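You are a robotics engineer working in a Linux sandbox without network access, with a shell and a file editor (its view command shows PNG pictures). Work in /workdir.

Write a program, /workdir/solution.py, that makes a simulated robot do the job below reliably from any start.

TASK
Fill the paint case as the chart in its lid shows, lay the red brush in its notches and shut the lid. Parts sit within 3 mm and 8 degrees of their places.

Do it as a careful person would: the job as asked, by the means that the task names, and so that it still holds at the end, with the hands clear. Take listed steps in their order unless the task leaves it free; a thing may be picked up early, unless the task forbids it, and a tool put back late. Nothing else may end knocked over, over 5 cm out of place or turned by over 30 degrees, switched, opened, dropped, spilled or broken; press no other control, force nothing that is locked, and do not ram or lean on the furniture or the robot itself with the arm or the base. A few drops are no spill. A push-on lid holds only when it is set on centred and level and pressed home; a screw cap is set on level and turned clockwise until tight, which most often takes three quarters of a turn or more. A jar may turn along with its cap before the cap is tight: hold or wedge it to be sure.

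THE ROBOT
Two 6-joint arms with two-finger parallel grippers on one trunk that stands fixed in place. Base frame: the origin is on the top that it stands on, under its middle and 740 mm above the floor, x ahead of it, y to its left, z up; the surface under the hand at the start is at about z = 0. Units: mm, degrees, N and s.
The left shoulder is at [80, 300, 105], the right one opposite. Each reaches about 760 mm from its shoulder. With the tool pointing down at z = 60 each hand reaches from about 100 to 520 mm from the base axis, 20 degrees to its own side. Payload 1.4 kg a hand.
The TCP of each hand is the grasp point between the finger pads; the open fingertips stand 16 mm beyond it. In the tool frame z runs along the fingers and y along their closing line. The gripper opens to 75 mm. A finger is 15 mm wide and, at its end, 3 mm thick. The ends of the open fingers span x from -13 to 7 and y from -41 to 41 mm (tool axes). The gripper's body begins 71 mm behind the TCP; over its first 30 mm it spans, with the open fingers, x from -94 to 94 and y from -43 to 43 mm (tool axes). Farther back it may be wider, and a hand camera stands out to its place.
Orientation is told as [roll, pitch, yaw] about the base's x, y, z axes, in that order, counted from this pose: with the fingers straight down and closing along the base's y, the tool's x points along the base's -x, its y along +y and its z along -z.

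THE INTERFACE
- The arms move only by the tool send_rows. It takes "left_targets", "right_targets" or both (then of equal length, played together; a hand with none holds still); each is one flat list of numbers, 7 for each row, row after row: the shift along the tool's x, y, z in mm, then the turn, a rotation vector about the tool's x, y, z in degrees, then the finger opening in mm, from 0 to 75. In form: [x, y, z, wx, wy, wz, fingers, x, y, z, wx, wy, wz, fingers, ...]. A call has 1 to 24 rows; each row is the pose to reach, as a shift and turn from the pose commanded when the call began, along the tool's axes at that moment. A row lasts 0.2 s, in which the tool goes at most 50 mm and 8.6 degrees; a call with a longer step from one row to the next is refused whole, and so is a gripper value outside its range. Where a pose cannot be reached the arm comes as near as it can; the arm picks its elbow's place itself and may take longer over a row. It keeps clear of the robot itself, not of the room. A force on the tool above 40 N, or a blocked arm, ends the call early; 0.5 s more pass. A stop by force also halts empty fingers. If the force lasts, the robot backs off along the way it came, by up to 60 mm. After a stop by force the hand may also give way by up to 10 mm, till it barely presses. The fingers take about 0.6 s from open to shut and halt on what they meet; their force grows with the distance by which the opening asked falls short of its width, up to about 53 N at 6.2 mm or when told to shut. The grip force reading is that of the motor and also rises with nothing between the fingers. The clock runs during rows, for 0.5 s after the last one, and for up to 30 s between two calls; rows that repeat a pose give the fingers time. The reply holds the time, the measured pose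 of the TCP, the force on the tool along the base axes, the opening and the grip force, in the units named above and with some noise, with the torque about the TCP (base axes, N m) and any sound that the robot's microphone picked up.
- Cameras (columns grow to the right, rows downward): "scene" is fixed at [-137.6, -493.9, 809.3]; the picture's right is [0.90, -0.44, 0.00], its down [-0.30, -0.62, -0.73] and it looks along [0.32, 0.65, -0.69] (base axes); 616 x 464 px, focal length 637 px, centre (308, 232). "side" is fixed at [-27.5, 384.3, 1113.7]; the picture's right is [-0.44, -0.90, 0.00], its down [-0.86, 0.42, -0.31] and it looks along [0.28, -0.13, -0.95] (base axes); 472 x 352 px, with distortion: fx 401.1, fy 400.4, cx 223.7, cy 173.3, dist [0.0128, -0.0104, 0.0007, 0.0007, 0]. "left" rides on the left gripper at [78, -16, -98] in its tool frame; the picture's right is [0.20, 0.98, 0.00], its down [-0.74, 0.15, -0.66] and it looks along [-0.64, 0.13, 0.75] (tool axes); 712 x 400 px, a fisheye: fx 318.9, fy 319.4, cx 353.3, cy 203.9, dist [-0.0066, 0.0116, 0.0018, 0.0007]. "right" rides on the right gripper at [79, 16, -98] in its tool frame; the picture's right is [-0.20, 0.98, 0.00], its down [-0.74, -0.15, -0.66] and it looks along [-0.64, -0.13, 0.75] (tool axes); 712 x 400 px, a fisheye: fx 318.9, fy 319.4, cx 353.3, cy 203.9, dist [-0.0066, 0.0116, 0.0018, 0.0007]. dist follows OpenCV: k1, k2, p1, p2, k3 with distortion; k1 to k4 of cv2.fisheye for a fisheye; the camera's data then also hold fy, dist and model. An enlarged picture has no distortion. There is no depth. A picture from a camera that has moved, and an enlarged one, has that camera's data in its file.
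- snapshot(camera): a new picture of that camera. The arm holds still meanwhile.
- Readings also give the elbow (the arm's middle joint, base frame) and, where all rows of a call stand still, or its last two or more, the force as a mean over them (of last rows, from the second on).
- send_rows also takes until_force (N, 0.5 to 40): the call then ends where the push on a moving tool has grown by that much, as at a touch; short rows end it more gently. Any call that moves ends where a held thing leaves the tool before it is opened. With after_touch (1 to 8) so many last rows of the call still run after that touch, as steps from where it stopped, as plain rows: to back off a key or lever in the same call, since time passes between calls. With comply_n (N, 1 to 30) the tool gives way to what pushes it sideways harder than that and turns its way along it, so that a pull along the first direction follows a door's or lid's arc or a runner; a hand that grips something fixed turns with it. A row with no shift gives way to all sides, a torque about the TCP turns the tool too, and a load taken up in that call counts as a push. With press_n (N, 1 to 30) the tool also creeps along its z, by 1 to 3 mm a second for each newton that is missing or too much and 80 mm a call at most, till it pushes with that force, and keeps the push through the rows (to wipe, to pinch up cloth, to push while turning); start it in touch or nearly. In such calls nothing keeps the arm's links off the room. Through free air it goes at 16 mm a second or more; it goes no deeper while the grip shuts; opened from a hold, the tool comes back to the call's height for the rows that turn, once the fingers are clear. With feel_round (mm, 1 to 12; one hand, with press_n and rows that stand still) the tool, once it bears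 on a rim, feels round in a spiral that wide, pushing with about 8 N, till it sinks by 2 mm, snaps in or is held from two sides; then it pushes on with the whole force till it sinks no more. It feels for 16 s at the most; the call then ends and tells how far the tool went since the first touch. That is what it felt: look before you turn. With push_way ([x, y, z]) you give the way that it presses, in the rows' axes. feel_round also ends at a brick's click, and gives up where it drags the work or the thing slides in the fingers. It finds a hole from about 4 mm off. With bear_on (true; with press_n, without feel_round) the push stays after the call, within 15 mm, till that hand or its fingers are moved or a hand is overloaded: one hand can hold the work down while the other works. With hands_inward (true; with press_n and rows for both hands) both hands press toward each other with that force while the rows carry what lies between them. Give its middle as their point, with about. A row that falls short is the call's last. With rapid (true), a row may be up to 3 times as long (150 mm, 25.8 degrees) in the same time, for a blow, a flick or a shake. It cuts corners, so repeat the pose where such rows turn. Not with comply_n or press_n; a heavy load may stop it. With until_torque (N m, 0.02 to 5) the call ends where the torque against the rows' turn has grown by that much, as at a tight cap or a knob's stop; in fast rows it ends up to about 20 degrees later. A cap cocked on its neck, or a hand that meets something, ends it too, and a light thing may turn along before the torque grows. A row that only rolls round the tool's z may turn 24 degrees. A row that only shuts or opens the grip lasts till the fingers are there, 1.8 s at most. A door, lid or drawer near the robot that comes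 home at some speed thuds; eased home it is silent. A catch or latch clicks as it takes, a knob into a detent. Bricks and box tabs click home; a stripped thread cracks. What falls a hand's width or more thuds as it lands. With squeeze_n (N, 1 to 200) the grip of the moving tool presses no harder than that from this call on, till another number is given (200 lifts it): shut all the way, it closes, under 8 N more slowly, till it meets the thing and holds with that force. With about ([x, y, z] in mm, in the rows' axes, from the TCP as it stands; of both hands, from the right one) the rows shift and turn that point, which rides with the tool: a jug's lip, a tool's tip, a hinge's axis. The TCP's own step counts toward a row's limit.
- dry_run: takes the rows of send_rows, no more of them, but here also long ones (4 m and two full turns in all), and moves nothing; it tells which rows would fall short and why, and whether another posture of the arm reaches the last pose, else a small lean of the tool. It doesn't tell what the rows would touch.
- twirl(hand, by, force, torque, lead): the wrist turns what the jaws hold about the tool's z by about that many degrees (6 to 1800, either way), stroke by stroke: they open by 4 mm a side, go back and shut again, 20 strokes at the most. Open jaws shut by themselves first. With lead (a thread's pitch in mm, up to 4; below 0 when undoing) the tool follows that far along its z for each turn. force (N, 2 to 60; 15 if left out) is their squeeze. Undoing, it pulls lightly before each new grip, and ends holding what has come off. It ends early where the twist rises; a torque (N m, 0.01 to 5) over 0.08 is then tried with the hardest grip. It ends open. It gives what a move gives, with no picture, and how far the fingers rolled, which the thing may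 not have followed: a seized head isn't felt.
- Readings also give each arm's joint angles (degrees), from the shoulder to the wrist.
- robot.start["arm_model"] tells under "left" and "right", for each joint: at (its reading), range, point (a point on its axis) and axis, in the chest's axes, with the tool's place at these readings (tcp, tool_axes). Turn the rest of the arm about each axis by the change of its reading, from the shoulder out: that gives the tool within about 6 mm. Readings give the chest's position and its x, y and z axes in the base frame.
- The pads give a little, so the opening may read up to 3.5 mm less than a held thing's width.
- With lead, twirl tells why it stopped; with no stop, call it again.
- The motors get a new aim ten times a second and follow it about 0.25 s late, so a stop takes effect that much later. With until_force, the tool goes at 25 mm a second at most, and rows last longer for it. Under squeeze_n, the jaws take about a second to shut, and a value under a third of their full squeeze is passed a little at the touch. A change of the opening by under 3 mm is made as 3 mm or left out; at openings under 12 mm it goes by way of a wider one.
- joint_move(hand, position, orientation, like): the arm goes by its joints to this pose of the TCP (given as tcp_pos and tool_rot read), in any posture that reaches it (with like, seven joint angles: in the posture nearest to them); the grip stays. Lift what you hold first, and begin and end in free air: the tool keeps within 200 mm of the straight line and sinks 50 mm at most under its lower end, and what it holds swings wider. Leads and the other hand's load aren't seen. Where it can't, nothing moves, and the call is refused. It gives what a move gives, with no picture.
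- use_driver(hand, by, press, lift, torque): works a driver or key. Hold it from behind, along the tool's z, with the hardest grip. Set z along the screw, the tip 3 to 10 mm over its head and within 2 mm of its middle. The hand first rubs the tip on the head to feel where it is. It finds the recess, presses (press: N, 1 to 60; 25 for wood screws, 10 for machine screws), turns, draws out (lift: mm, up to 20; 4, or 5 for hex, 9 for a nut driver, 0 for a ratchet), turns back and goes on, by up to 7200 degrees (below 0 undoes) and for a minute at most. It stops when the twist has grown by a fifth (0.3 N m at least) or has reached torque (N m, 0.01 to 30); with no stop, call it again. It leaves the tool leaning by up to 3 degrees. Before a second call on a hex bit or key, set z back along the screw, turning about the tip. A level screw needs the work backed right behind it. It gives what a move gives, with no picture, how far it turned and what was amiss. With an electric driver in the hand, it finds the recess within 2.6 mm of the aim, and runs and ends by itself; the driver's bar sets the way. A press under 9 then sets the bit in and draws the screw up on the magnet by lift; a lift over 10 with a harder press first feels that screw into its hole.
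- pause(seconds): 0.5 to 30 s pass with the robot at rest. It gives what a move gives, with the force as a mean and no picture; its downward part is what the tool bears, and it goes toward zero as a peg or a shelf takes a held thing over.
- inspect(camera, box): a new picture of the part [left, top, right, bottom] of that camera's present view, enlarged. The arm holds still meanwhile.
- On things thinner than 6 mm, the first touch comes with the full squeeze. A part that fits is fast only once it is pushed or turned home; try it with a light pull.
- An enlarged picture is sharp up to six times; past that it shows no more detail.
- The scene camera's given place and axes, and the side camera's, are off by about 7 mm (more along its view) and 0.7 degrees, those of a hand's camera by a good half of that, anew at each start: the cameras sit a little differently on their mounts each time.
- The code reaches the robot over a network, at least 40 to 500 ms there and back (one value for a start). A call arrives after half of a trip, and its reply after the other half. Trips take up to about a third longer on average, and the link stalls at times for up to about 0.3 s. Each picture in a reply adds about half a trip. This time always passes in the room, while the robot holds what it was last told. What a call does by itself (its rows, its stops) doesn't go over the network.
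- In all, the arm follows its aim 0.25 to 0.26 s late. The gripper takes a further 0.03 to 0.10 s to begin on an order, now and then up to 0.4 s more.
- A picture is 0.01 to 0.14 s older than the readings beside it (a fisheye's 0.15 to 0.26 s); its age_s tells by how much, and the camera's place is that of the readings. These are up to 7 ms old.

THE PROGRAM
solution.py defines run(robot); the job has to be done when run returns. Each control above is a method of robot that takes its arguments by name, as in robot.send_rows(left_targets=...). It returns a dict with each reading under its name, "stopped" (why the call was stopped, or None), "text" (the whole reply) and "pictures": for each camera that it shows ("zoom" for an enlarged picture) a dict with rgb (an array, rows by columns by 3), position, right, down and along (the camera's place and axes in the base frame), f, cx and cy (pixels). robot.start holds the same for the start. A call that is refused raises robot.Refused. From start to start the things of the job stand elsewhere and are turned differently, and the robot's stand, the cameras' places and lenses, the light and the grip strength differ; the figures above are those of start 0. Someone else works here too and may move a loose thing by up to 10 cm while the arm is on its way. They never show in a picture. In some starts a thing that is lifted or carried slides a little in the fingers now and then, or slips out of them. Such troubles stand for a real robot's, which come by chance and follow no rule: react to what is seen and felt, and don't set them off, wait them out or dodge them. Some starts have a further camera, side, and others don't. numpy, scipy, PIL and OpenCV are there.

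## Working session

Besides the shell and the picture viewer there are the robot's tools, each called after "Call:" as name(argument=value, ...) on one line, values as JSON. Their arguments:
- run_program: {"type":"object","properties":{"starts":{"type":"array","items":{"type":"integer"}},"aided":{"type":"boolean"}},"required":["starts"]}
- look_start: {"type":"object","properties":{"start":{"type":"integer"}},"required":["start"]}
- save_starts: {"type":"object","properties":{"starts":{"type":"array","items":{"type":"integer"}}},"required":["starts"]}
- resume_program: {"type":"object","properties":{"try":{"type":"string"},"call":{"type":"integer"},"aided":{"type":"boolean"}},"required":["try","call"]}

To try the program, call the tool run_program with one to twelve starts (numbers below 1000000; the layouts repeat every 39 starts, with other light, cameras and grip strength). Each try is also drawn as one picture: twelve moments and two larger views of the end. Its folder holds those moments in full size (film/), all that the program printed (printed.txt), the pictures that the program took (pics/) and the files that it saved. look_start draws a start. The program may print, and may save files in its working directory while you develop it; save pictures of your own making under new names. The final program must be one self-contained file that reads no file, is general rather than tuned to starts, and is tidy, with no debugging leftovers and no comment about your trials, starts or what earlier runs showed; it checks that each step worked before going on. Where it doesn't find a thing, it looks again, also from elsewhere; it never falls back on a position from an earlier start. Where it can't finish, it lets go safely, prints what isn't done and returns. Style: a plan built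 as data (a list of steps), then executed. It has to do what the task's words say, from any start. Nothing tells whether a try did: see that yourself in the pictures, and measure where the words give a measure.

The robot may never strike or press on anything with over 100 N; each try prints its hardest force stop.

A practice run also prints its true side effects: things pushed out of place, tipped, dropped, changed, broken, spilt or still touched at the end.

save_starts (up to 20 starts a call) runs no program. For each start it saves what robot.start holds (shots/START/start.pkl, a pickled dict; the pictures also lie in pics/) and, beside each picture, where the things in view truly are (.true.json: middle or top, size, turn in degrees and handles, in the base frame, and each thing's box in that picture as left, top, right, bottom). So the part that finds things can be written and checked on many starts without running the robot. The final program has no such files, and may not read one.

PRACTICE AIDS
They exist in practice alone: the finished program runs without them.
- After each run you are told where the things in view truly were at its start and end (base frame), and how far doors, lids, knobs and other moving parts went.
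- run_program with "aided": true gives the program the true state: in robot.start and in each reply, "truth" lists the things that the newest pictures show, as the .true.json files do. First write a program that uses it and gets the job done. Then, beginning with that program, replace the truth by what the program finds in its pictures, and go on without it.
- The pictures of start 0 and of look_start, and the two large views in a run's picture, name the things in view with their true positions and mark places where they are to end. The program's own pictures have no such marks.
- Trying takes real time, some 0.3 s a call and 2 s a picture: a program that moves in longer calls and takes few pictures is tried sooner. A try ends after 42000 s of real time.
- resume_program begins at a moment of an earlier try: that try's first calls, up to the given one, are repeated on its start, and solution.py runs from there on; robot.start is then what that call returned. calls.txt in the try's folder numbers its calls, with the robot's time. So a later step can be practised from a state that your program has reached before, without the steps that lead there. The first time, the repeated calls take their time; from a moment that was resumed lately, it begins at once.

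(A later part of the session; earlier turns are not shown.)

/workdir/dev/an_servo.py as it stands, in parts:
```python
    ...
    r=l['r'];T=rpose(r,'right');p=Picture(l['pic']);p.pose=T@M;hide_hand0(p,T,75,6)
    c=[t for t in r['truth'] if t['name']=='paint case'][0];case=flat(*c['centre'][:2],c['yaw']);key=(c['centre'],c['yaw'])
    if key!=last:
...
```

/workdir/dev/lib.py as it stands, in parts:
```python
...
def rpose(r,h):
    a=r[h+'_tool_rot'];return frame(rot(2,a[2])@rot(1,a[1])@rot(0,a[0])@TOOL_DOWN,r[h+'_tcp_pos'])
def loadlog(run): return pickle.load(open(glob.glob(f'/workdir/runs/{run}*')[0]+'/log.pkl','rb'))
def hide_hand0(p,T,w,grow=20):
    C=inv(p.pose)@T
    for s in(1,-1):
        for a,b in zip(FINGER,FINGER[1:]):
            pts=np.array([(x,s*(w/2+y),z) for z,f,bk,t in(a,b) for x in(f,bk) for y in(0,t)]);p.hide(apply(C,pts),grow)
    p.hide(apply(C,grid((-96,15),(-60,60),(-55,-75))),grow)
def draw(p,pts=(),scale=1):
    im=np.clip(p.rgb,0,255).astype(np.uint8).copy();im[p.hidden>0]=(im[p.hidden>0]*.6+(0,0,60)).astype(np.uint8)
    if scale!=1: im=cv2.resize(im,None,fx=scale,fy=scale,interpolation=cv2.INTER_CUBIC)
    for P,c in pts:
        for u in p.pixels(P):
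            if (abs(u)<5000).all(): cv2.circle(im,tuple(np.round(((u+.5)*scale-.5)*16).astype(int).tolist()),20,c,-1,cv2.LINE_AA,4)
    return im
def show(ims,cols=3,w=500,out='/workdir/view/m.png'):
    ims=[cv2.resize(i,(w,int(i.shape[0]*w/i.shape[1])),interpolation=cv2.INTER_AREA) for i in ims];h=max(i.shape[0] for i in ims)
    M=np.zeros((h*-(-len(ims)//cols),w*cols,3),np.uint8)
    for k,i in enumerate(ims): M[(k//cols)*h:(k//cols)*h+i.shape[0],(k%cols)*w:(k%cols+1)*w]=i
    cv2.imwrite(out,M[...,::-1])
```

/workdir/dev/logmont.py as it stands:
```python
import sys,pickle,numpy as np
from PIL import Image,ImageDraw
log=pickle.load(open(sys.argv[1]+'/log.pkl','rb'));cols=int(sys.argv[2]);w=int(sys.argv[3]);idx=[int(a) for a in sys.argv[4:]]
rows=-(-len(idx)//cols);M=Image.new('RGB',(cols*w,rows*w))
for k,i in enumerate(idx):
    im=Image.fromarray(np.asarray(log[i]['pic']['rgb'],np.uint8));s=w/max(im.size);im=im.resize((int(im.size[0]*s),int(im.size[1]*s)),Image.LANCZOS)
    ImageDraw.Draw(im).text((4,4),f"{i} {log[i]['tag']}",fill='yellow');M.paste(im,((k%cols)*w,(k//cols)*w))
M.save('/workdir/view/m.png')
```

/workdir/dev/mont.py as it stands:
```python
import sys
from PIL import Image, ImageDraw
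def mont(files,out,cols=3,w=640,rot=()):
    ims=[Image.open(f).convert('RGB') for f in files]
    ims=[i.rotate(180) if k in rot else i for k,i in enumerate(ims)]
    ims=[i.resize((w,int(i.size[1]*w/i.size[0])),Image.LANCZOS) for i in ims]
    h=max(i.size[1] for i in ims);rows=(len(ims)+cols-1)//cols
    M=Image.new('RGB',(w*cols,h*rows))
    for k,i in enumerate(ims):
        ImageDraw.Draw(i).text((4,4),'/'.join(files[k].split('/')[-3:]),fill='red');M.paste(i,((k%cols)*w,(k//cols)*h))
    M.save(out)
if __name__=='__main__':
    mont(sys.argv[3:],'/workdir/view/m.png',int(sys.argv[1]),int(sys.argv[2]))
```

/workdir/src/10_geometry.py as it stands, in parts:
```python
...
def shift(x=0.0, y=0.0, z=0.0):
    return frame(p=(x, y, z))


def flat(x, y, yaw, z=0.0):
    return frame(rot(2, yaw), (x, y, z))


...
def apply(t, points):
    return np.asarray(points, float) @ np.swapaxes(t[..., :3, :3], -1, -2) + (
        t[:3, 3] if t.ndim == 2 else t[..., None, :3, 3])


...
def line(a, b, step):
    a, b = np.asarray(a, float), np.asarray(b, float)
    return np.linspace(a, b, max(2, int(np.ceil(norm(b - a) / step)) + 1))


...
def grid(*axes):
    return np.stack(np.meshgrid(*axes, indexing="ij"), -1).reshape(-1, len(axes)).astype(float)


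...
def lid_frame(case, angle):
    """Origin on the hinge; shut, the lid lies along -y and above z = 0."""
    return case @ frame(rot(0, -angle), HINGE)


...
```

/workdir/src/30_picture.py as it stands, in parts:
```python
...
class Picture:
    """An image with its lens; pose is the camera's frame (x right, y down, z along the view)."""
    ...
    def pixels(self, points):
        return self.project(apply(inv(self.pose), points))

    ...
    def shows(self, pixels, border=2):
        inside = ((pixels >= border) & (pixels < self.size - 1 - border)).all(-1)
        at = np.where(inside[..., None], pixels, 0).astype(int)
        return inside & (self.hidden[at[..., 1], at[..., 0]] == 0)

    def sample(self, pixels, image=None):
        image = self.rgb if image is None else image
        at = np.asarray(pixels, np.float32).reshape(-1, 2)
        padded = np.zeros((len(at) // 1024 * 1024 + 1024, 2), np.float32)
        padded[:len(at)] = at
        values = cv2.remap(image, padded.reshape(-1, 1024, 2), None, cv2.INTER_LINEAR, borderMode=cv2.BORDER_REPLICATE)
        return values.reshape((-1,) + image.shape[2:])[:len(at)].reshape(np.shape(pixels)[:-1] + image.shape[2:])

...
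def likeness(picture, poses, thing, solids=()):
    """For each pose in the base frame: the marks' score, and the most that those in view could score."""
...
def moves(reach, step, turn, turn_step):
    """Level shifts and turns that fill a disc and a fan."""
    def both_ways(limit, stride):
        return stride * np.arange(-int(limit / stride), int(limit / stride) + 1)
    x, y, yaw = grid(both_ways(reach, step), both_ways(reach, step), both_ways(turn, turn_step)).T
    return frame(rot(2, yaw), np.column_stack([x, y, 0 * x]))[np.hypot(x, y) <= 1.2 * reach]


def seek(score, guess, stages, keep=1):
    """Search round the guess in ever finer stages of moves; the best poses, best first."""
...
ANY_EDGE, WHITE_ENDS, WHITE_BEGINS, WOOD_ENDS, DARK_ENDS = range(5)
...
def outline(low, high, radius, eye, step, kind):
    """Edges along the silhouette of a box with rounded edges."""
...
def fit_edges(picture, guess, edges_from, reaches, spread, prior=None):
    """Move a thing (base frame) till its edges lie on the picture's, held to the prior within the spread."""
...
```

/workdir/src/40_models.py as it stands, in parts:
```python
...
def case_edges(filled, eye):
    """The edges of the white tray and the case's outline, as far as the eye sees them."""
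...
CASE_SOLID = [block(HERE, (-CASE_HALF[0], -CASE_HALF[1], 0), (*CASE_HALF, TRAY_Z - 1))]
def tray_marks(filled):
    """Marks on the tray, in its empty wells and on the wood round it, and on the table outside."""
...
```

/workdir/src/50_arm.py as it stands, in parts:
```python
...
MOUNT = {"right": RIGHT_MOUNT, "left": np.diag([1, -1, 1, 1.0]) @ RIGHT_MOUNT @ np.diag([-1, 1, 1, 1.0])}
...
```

View /workdir/view/a.png

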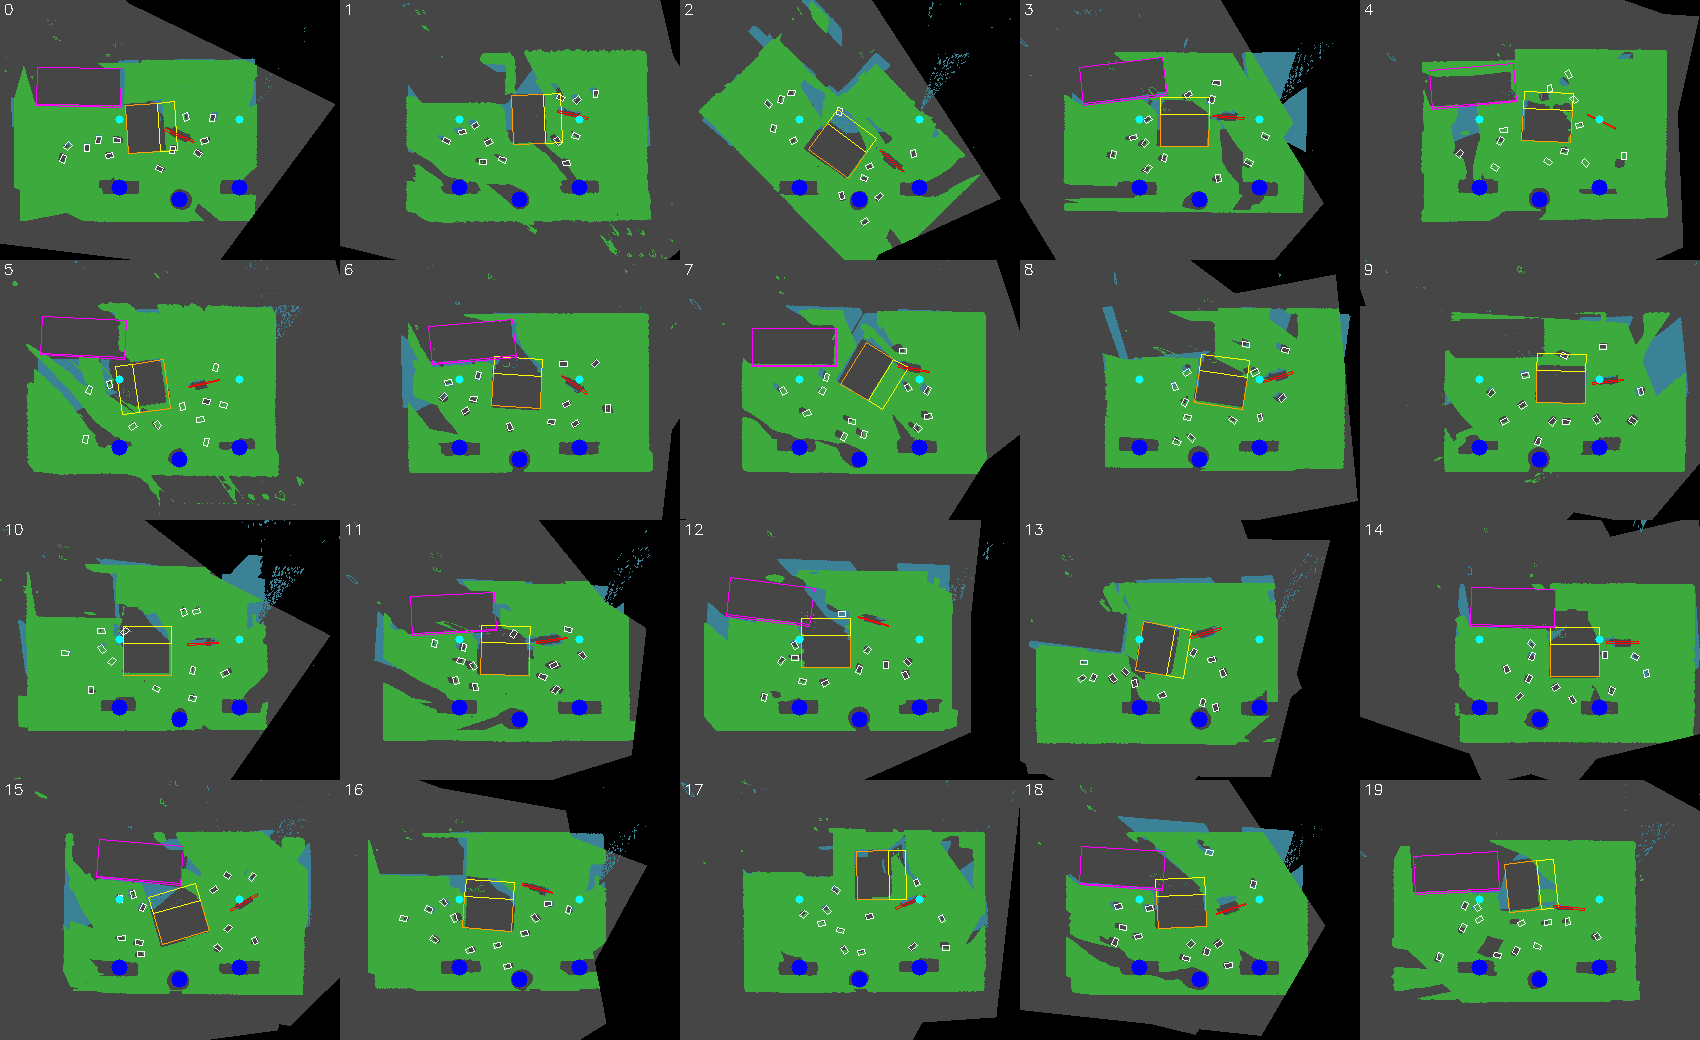

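View /workdir/view/m.png

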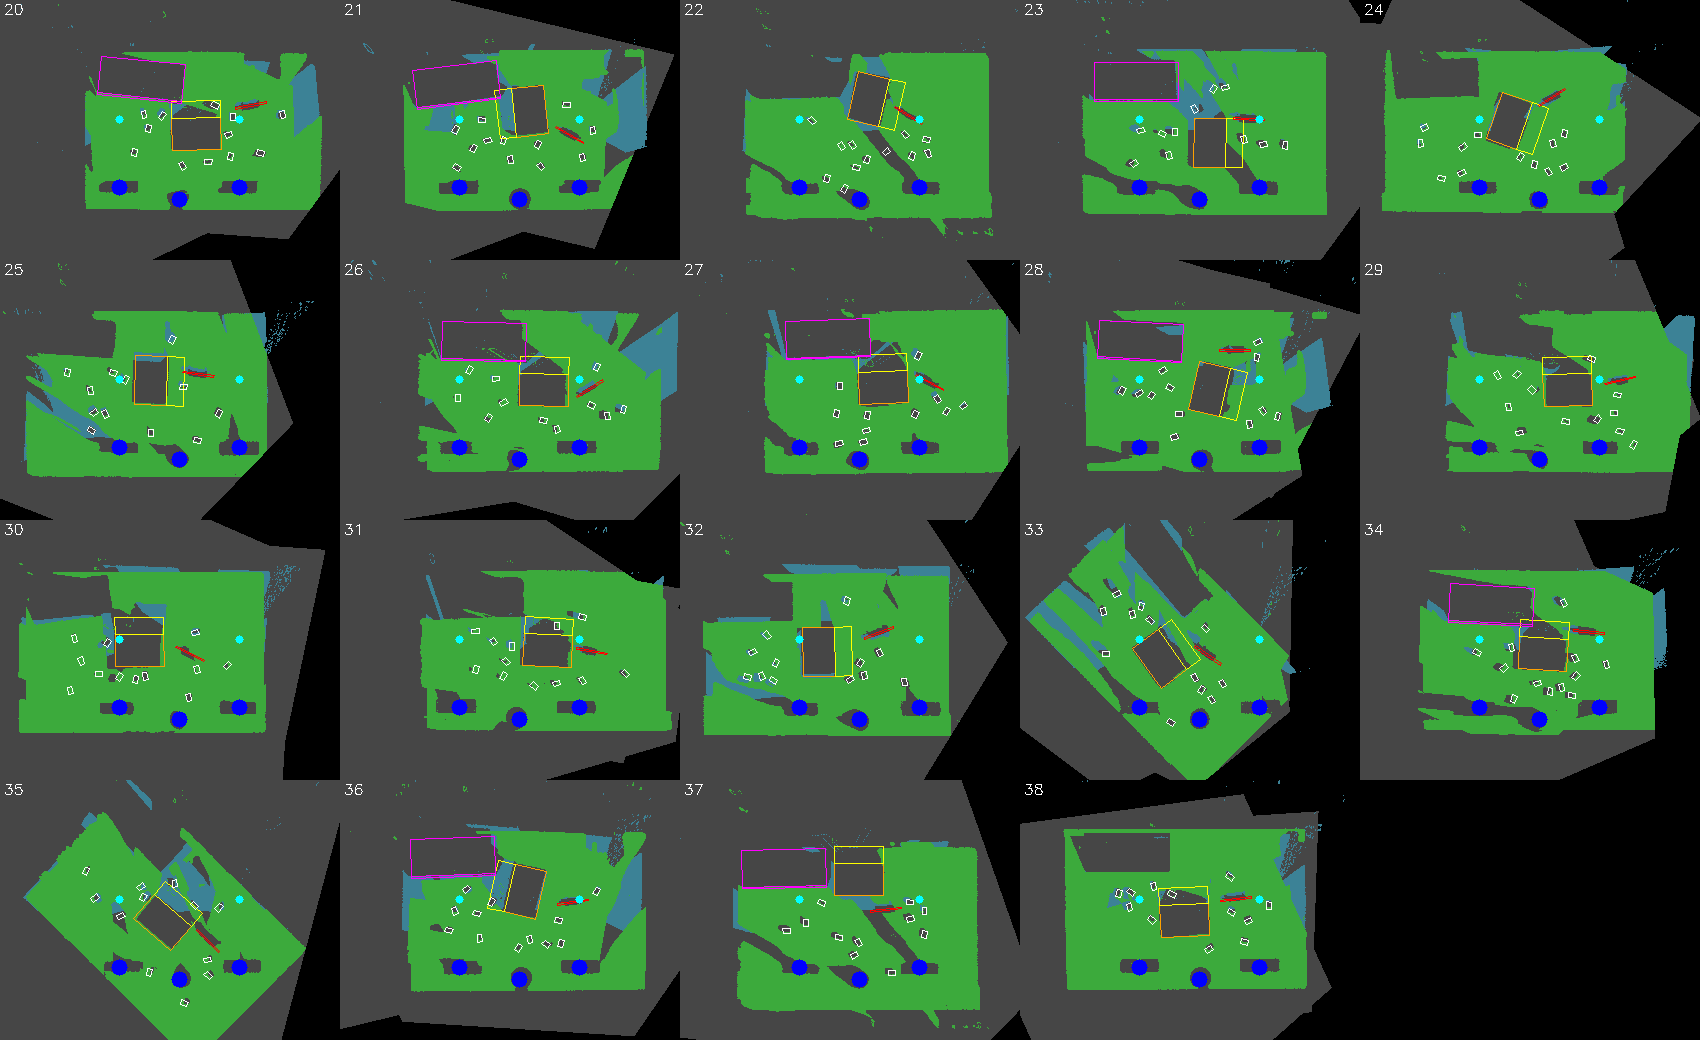

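```bash
cd /workdir
grep -h tilt runs/014*/printed.txt | cut -c1-190; df -h /workdir | tail -1; du -sh runs; cd dev; python - <<'E'
from lib import *
for run in ('014_start37','014_start25'):
    L=loadlog(run);seen={}
    for l in L:
        for t in l['truth'] or []:
            if t['name']=='paint pan' and t['centre'][2]<10: seen[tuple(t['centre'][:2])]=1
    print(run,list(seen))
E
ls ../runs/006_start14/pics ../runs/005_start14/pics | head -40; python mont.py 2 700 ../runs/006_start14/pics/004*.png $(ls ../runs/005_start14/pics/005*.png)
```

```text
tilt -- 9 (1, -1) hov [[2.0, 3.1], [1.1, -1.4], [0.2, 0.7]] -0.1 end [ 1.16 -0.18  0.21 -0.32] slip 0.2 0.78 0.86 
tilt -- 2 (-1, -1) hov [[0.4, 3.0], [-0.3, -1.3], [0.7, 1.3], [-0.8, -1.0], [0.4, -0.2]] 0.1 end [ 0.46 -0.01 -0.71  0.05] slip 0.1 0.97 0.88 
tilt -- 8 (1, 1) hov [[1.2, -0.7], [0.7, 0.5]] -0.0 end [ 0.76  0.13 -1.33  0.34] slip 0.1 0.75 0.83 
tilt OK 7 (1, 1) hov [[1.9, -0.3], [0.4, -0.5]] -0.2 end [ 0.78  0.13 -1.98  0.28] slip 0.1 0.73 0.85 
tilt OK 3 (1, 1) hov [[2.0, 0.1], [-0.7, 0.5]] 0.3 end [ 0.64  0.22 -1.89  0.35] slip 0.3 0.76 0.84 
tilt OK 9 (1, -1) hov [[1.5, 1.3], [0.5, -0.2]] -0.1 end [ 0.76 -0.11 -1.51 -0.21] slip 0.2 0.76 0.85 
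tilt -- 2 (1, -1) hov [[1.9, 1.3], [-2.1, 0.7], [2.7, -1.2], [0.3, 0.2]] 0.1 end [-1.12  0.43  0.63 -0.12] slip 0.0 0.94 0.87 
tilt OK 8 (1, -1) hov [[1.0, 1.9], [0.4, -0.1]] -0.2 end [ 0.73 -0.05 -2.56 -0.29] slip 0.2 0.74 0.88 
tilt -- 9 (1, -1) hov [[-1.0, -0.2], [0.3, -0.6]] -0.3 end [ 0.14  0.07 -0.27  0.19] slip 0.2 0.64 0.90 
tilt -- 2 (-1, -1) hov [[-0.6, -1.5], [-0.2, 0.0]] 0.1 end [-0.36  0.15  0.96  0.28] slip 0.1 0.70 0.84 
tilt OK 8 (1, 1) hov [[-0.3, -3.4], [0.8, 1.4], [-1.2, -0.1], [0.6, 0.2]] -0.3 end [-0.04  0.16 -2.96  0.4 ] slip 0.5 0.64 0.90 
tilt -- 7 (1, 1) hov [[-0.6, -2.5], [-0.1, -0.3]] -0.0 end [1.28 0.94 2.5  0.29] slip 0.1 0.78 0.89 
tilt OK 3 (1, 1) hov [[0.2, -0.1], [0.4, 0.7]] 0.1 end [-0.05  0.39 -2.94  0.24] slip 0.2 0.67 0.87 
tilt -- 9 (1, -1) hov [[-0.9, -0.4], [0.5, -0.4]] -0.1 end [ 0.21 -0.17 -0.94  0.23] slip 0.5 0.55 0.89 
tilt -- 2 (1, -1) hov [[-0.6, 0.0], [-0.3, 0.4]] -0.0 end [ 0.06 -0.05 -1.15  0.21] slip 0.1 0.59 0.80 
tilt -- 8 (1, -1) hov [[0.3, -2.0], [0.0, 0.1]] -0.2 end [ 0.15 -0.19 -0.89  0.15] slip 0.4 0.62 0.91 
/dev/vda        252G  2.4G   79G   3% /
857M	runs
014_start37 [(386.0, -252.0), (243.0, 364.0), (302.0, -254.0), (210.0, 103.0), (184.0, 4.0), (384.0, 189.0), (341.0, -325.0), (34.0, -161.0), (226.0, -324.0), (122.0, 25.0), (282.0, 266.0)]
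014_start25 [(399.0, 271.0), (132.0, 142.0), (143.0, 440.0), (599.0, 37.0), (234.0, 427.0), (462.0, 289.0), (436.0, 561.0), (362.0, -20.0), (94.0, -91.0), (228.0, -198.0), (228.0, 371.0), (343.0, 444.0)]
../runs/005_start14/pics:
000_left.json
000_left.png
000_right.json
000_right.png
000_scene.json
000_scene.png
000_side.json
000_side.png
003_side.json
003_side.png
004_zoom.json
004_zoom.png
005_zoom.json
005_zoom.png
006_zoom.json
006_zoom.png
007_scene.json
007_scene.png
009_left.json
009_left.png
010_zoom.json
010_zoom.png
012_right.json
012_right.png
013_zoom.json
013_zoom.png

../runs/006_start14/pics:
000_left.json
000_left.png
000_right.json
000_right.png
000_scene.json
000_scene.png
000_side.json
000_side.png
001_zoom.json
001_zoom.png
003_left.json
```

View /workdir/view/m.png

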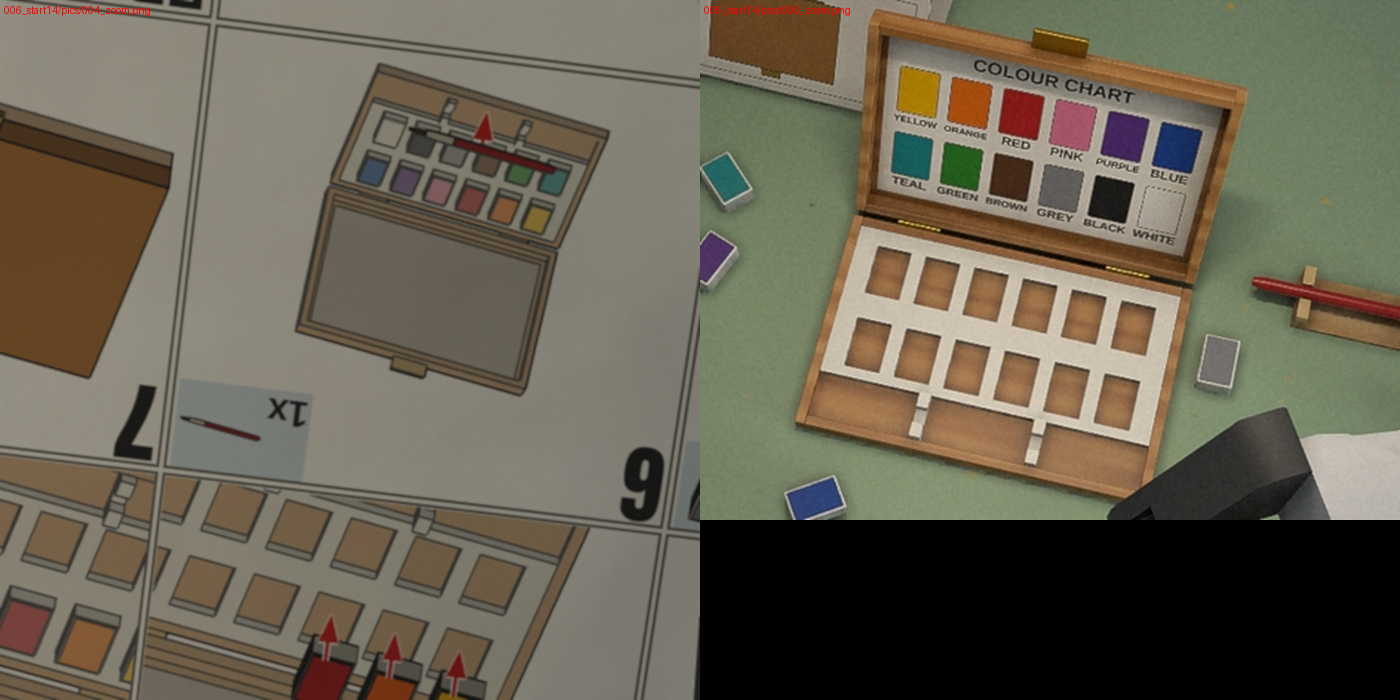

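```bash
cd /workdir/dev; cat > cal_lid.py <<'E'
from lib import *
from PIL import Image
def loadpic(f):
    d=json.load(open(f+'.json'));d['rgb']=np.asarray(Image.open(f+'.png').convert('RGB'));return d
if __name__=='__main__':
    d=loadpic('/workdir/runs/005_start14/pics/005_zoom');print({k:v for k,v in d.items() if k!='rgb'})
    L=loadlog('009');print([(i,l['tag'],l['cam']) for i,l in enumerate(L) if i<14 or i>37])
E
python cal_lid.py; python logmont.py ../runs/009_start6 5 340 0 1 2 3 4 5 6 7 8 9 10 11 12 13 38 39 40 41 47 53
```

```text
{'position': [-136.1, -233.1, 1100.6], 'right': [0.2304, -0.9731, 0.0], 'down': [-0.9171, -0.2171, -0.3343], 'along': [0.3253, 0.077, -0.9425], 'f': 1151.4, 'cx': 162.4, 'cy': 275.7, 'age_s': 0.079}
[(0, 'view', 'right'), (1, 'view', 'right'), (2, 'view', 'right'), (3, 'view', 'right'), (4, 'view', 'right'), (5, 'view', 'right'), (6, 'view', 'right'), (7, 'view', 'right'), (8, 'view', 'right'), (9, 'view', 'right'), (10, 'view', 'right'), (11, 'view', 'right'), (12, 'view', 'right'), (13, 'view', 'right'), (38, 'brush', 'right'), (39, 'brush', 'right'), (40, 'brush', 'right'), (41, 'view', 'left'), (42, 'view', 'left'), (43, 'view', 'left'), (44, 'view', 'left'), (45, 'view', 'left'), (46, 'view', 'left'), (47, 'view', 'left'), (48, 'view', 'left'), (49, 'view', 'left'), (50, 'view', 'left'), (51, 'view', 'left'), (52, 'view', 'left'), (53, 'view', 'left'), (54, 'view', 'left'), (55, 'leaf', 'left'), (56, 'leaf', 'left'), (57, 'leaf', 'left')]
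```

View /workdir/view/m.png

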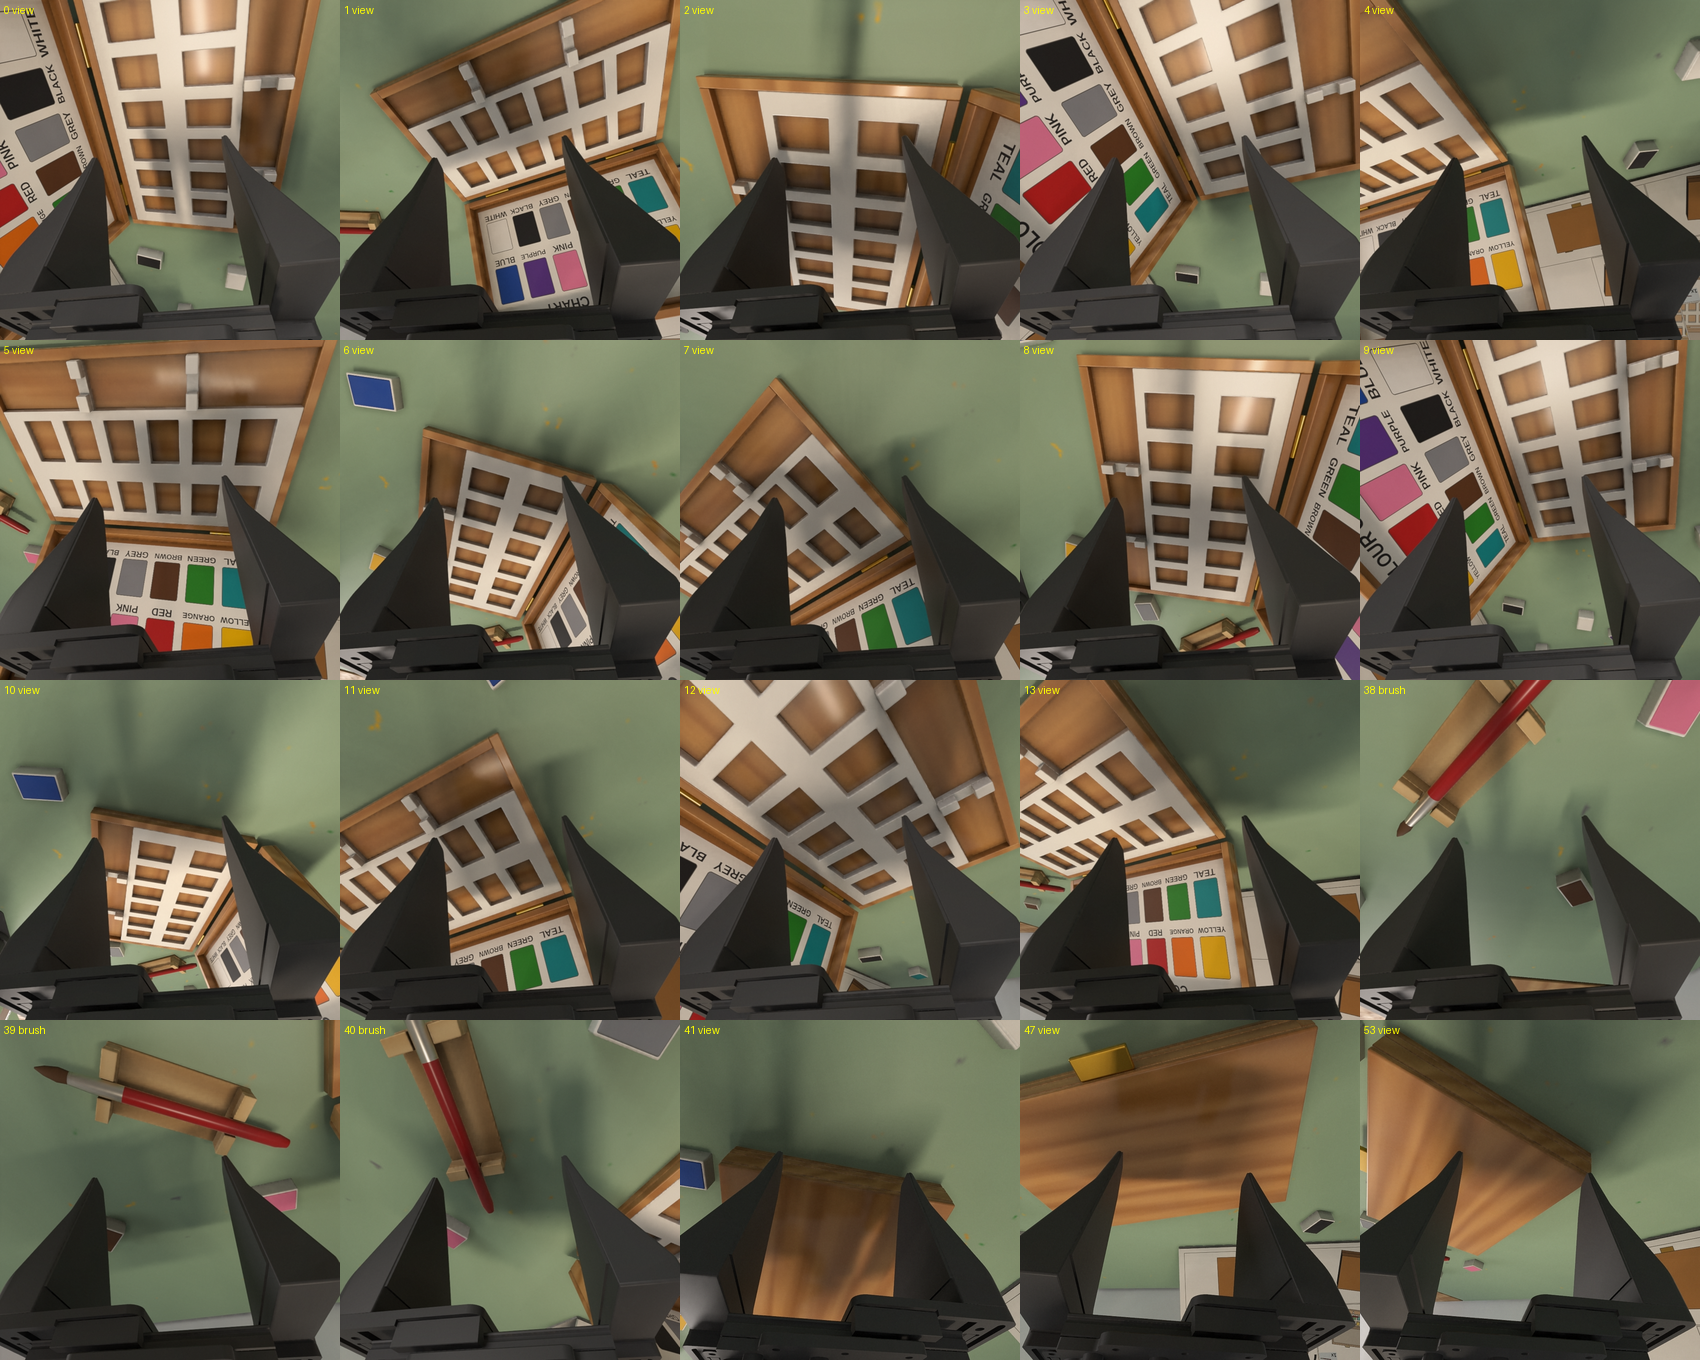

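```bash
cd /workdir/dev; cat > cal_lid2.py <<'E'
from lib import *
from cal_lid import loadpic
L=loadlog('009');ims=[];views=[]
def rect(p,T,xs,ys,z):
    G=grid(ys,xs,(z,))[:,[1,0,2]];u=p.pixels(apply(T,G));im=p.sample(u);im[~p.shows(u)]=0
    return np.clip(im,0,255).astype(np.uint8).reshape(len(ys),len(xs),3)
def casefit(p,G):
    G=seek(lambda P:likeness(p,P,tray_marks([]),CASE_SOLID)[0],G,[moves(110,5,15,5),moves(4,1,3,1)])[0]
    return fit_edges(p,G,lambda e:case_edges([],e),(14,10,6,4,3,2),[9]*6)
if __name__=='__main__':
  for i in (0,1,3,5,8,9,13):
    l=L[i];p=Picture(l['pic']);T=rpose(l['r'],'right');p.pose=T@MOUNT['right'];hide_hand0(p,T,75,8)
    c=[t for t in l['r']['truth'] if t['name']=='paint case'][0];f=casefit(p,flat(*c['centre'][:2],c['yaw']));print(i,f.share,f.shown);views.append((p,f.pose))
  p=Picture(loadpic('/workdir/runs/005_start14/pics/005_zoom'));f=casefit(p,flat(294,-176,-90));print(f.share);views.append((p,f.pose))
  # photo-consistency over lid angle and chart depth
  xs=np.arange(-125,125,1.);ys=np.arange(-175,5,1.)
  best=[]
  for ang in np.arange(109,115.1,1):
    for z in np.arange(12,24,1.):
        R=np.array([rect(p,lid_frame(c,ang),xs[20:-20:2],ys[35:-30:2],z).astype(float) for p,c in views[:7]]);ok=R.sum(-1)>0
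        g=np.log(R+10);g=g-g.mean(-1,keepdims=True);n=ok.sum(0);m=(g*ok[...,None]).sum(0)/np.maximum(n,1)[...,None]
        best.append(((np.abs(g-m).sum(-1)*ok)[:,n>1].sum()/n[n>1].sum(),ang,z))
  print(sorted(best)[:6]);_,ang,z=min(best)
  xs=np.arange(-130,130,.4);ys=np.arange(-180,10,.4)
  for k in (1,2,6,7):
    p,c=views[k];im=np.ascontiguousarray(rect(p,lid_frame(c,112),xs,ys,z))
    for x in range(-120,121,20): cv2.line(im,(int((x+130)/.4),0),(int((x+130)/.4),999),(0,255,255),1);cv2.putText(im,str(x),(int((x+130)/.4),10),0,.35,(0,255,255))
    for y in range(-160,1,20): cv2.line(im,(0,int((y+180)/.4)),(999,int((y+180)/.4)),(0,255,255),1);cv2.putText(im,str(y),(0,int((y+180)/.4)),0,.35,(0,255,255))
    ims.append(im)
  show(ims,2,650)
E
python cal_lid2.py
```

```text
0 0.8983547 632
1 0.91945755 665
3 0.9327659 419
5 0.9299513 640
8 0.86399746 582
9 0.91430175 487
13 0.96522397 553
0.8682635
[(np.float64(0.05856037187242251), np.float64(113.0), np.float64(13.0)), (np.float64(0.05880654556024306), np.float64(112.0), np.float64(14.0)), (np.float64(0.05936946930350604), np.float64(114.0), np.float64(12.0)), (np.float64(0.0600168525784969), np.float64(111.0), np.float64(14.0)), (np.float64(0.060137544452187046), np.float64(110.0), np.float64(15.0)), (np.float64(0.06192014550281344), np.float64(112.0), np.float64(13.0))]
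```

View /workdir/view/m.png

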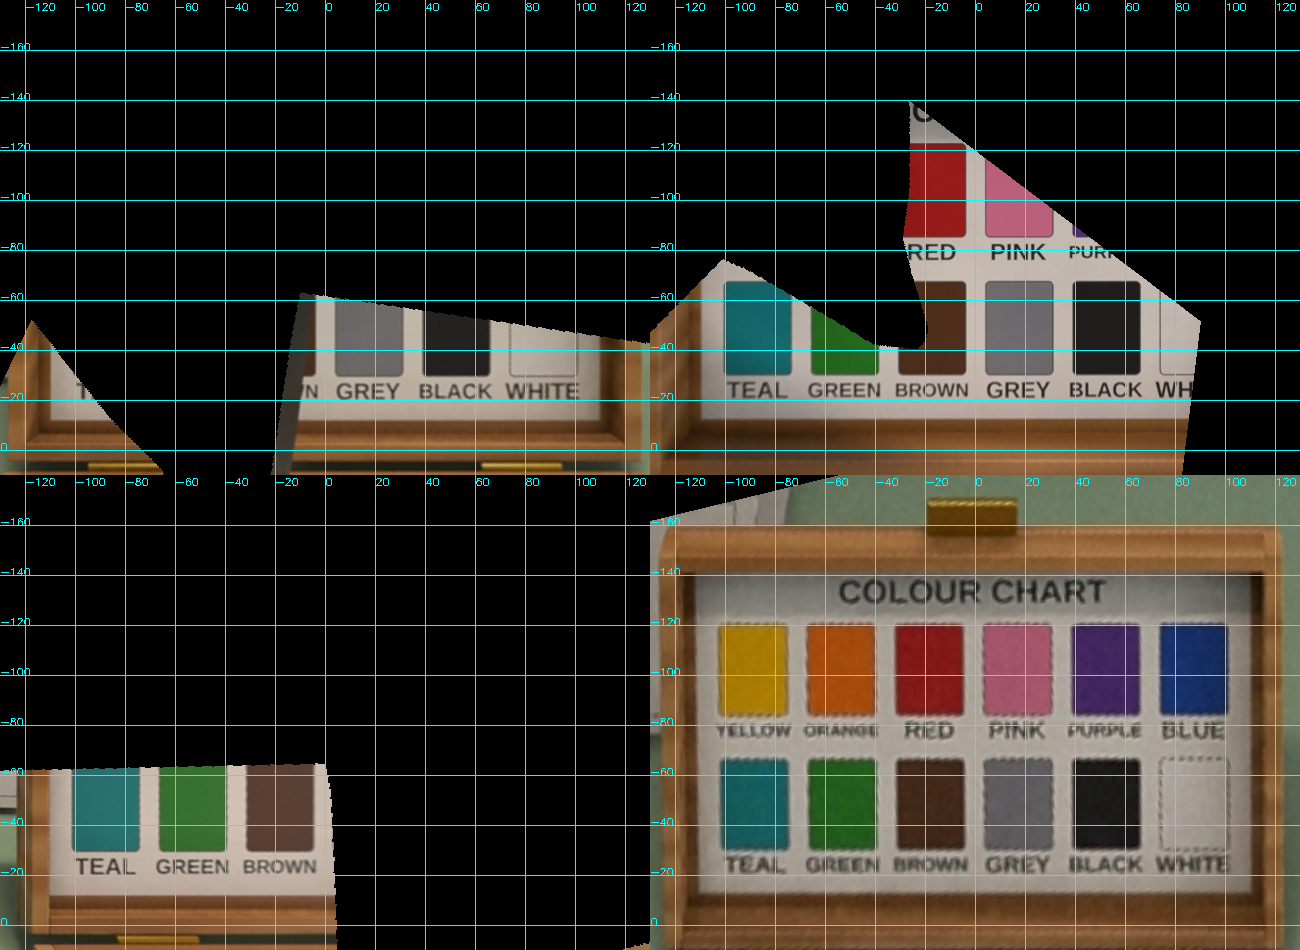

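```bash
cd /workdir/dev; cat > cal_lid3.py <<'E'
from cal_lid2 import *
def box_pts(T,lo,hi):
    c=grid(*zip(lo,hi));return apply(T,np.vstack([line(a,b,3) for a,b in itertools.combinations(c,2) if (a!=b).sum()==1]))
ims=[]
# shut lid: fit the box with free thickness / length
for i in (44,47,50,53):
    l=L[i];p=Picture(l['pic']);T=rpose(l['r'],'left');p.pose=T@MOUNT['left'];hide_hand0(p,T,75,8)
    c=[t for t in l['r']['truth'] if t['name']=='paint case'][0];G=flat(*c['centre'][:2],c['yaw'])@shift(0,2)
    res=[]
    for top in (26,28,30,32,34,36,38):
        E=lambda e:outline((-122,-80,0),(122,80,top),1.,e,3,WOOD_ENDS)
        f=fit_edges(p,G,E,(40,25,14,10,6,4,3,2),[9,9,9,3,3,3]);res.append((round(float(f.share),2),top,f.pose))
    print(i,[r[:2] for r in res]);_,top,P=max(res,key=lambda r:r[0])
    ims.append(draw(p,[(box_pts(P,(-122,-80,0),(122,80,top)),(255,0,0)),(box_pts(P,(-122,-80,12),(122,80,12.1)),(0,0,255))]))
for i in (39,40):
    l=L[i];p=Picture(l['pic']);T=rpose(l['r'],'right');p.pose=T@MOUNT['right']
    b=[t for t in l['r']['truth'] if t['name']=='watercolour brush'][0];print(b,[t for t in l['r']['truth'] if t['name']=='brush rest'])
    im=np.ascontiguousarray(rect(p,flat(*b['centre'][:2],b['yaw']),np.arange(-110,110,.3),np.arange(-60,60,.3),18))
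    for x in range(-100,101,10): cv2.line(im,(int((x+110)/.3),0),(int((x+110)/.3),30 if x%50 else 400),(0,255,255),1)
    ims.append(im)
show(ims,3,600)
E
python cal_lid3.py
```

```text
44 [(0.73, 26), (0.77, 28), (0.8, 30), (0.84, 32), (0.52, 34), (0.53, 36), (0.52, 38)]
47 [(0.91, 26), (0.58, 28), (0.58, 30), (0.53, 32), (0.53, 34), (0.53, 36), (0.57, 38)]
50 [(0.93, 26), (1.0, 28), (1.0, 30), (0.94, 32), (0.9, 34), (0.9, 36), (0.9, 38)]
53 [(0.86, 26), (0.87, 28), (0.91, 30), (0.86, 32), (0.85, 34), (0.85, 36), (0.84, 38)]
{'name': 'watercolour brush', 'centre': [374.0, -275.0, 18.0], 'size': [156.0, 9.0, 9.0], 'yaw': -125.0, 'tilt': 0, 'foot_top_z': [14.0, 23.0]} [{'name': 'brush rest', 'centre': [374.0, -275.0, 10.0], 'size': [90.0, 40.0, 20.0], 'yaw': -125.0, 'tilt': 0, 'foot_top_z': [0.0, 20.0]}]
{'name': 'watercolour brush', 'centre': [374.0, -275.0, 18.0], 'size': [156.0, 9.0, 9.0], 'yaw': -125.0, 'tilt': 0, 'foot_top_z': [14.0, 23.0]} [{'name': 'brush rest', 'centre': [374.0, -275.0, 10.0], 'size': [90.0, 40.0, 20.0], 'yaw': -125.0, 'tilt': 0, 'foot_top_z': [0.0, 20.0]}]
```

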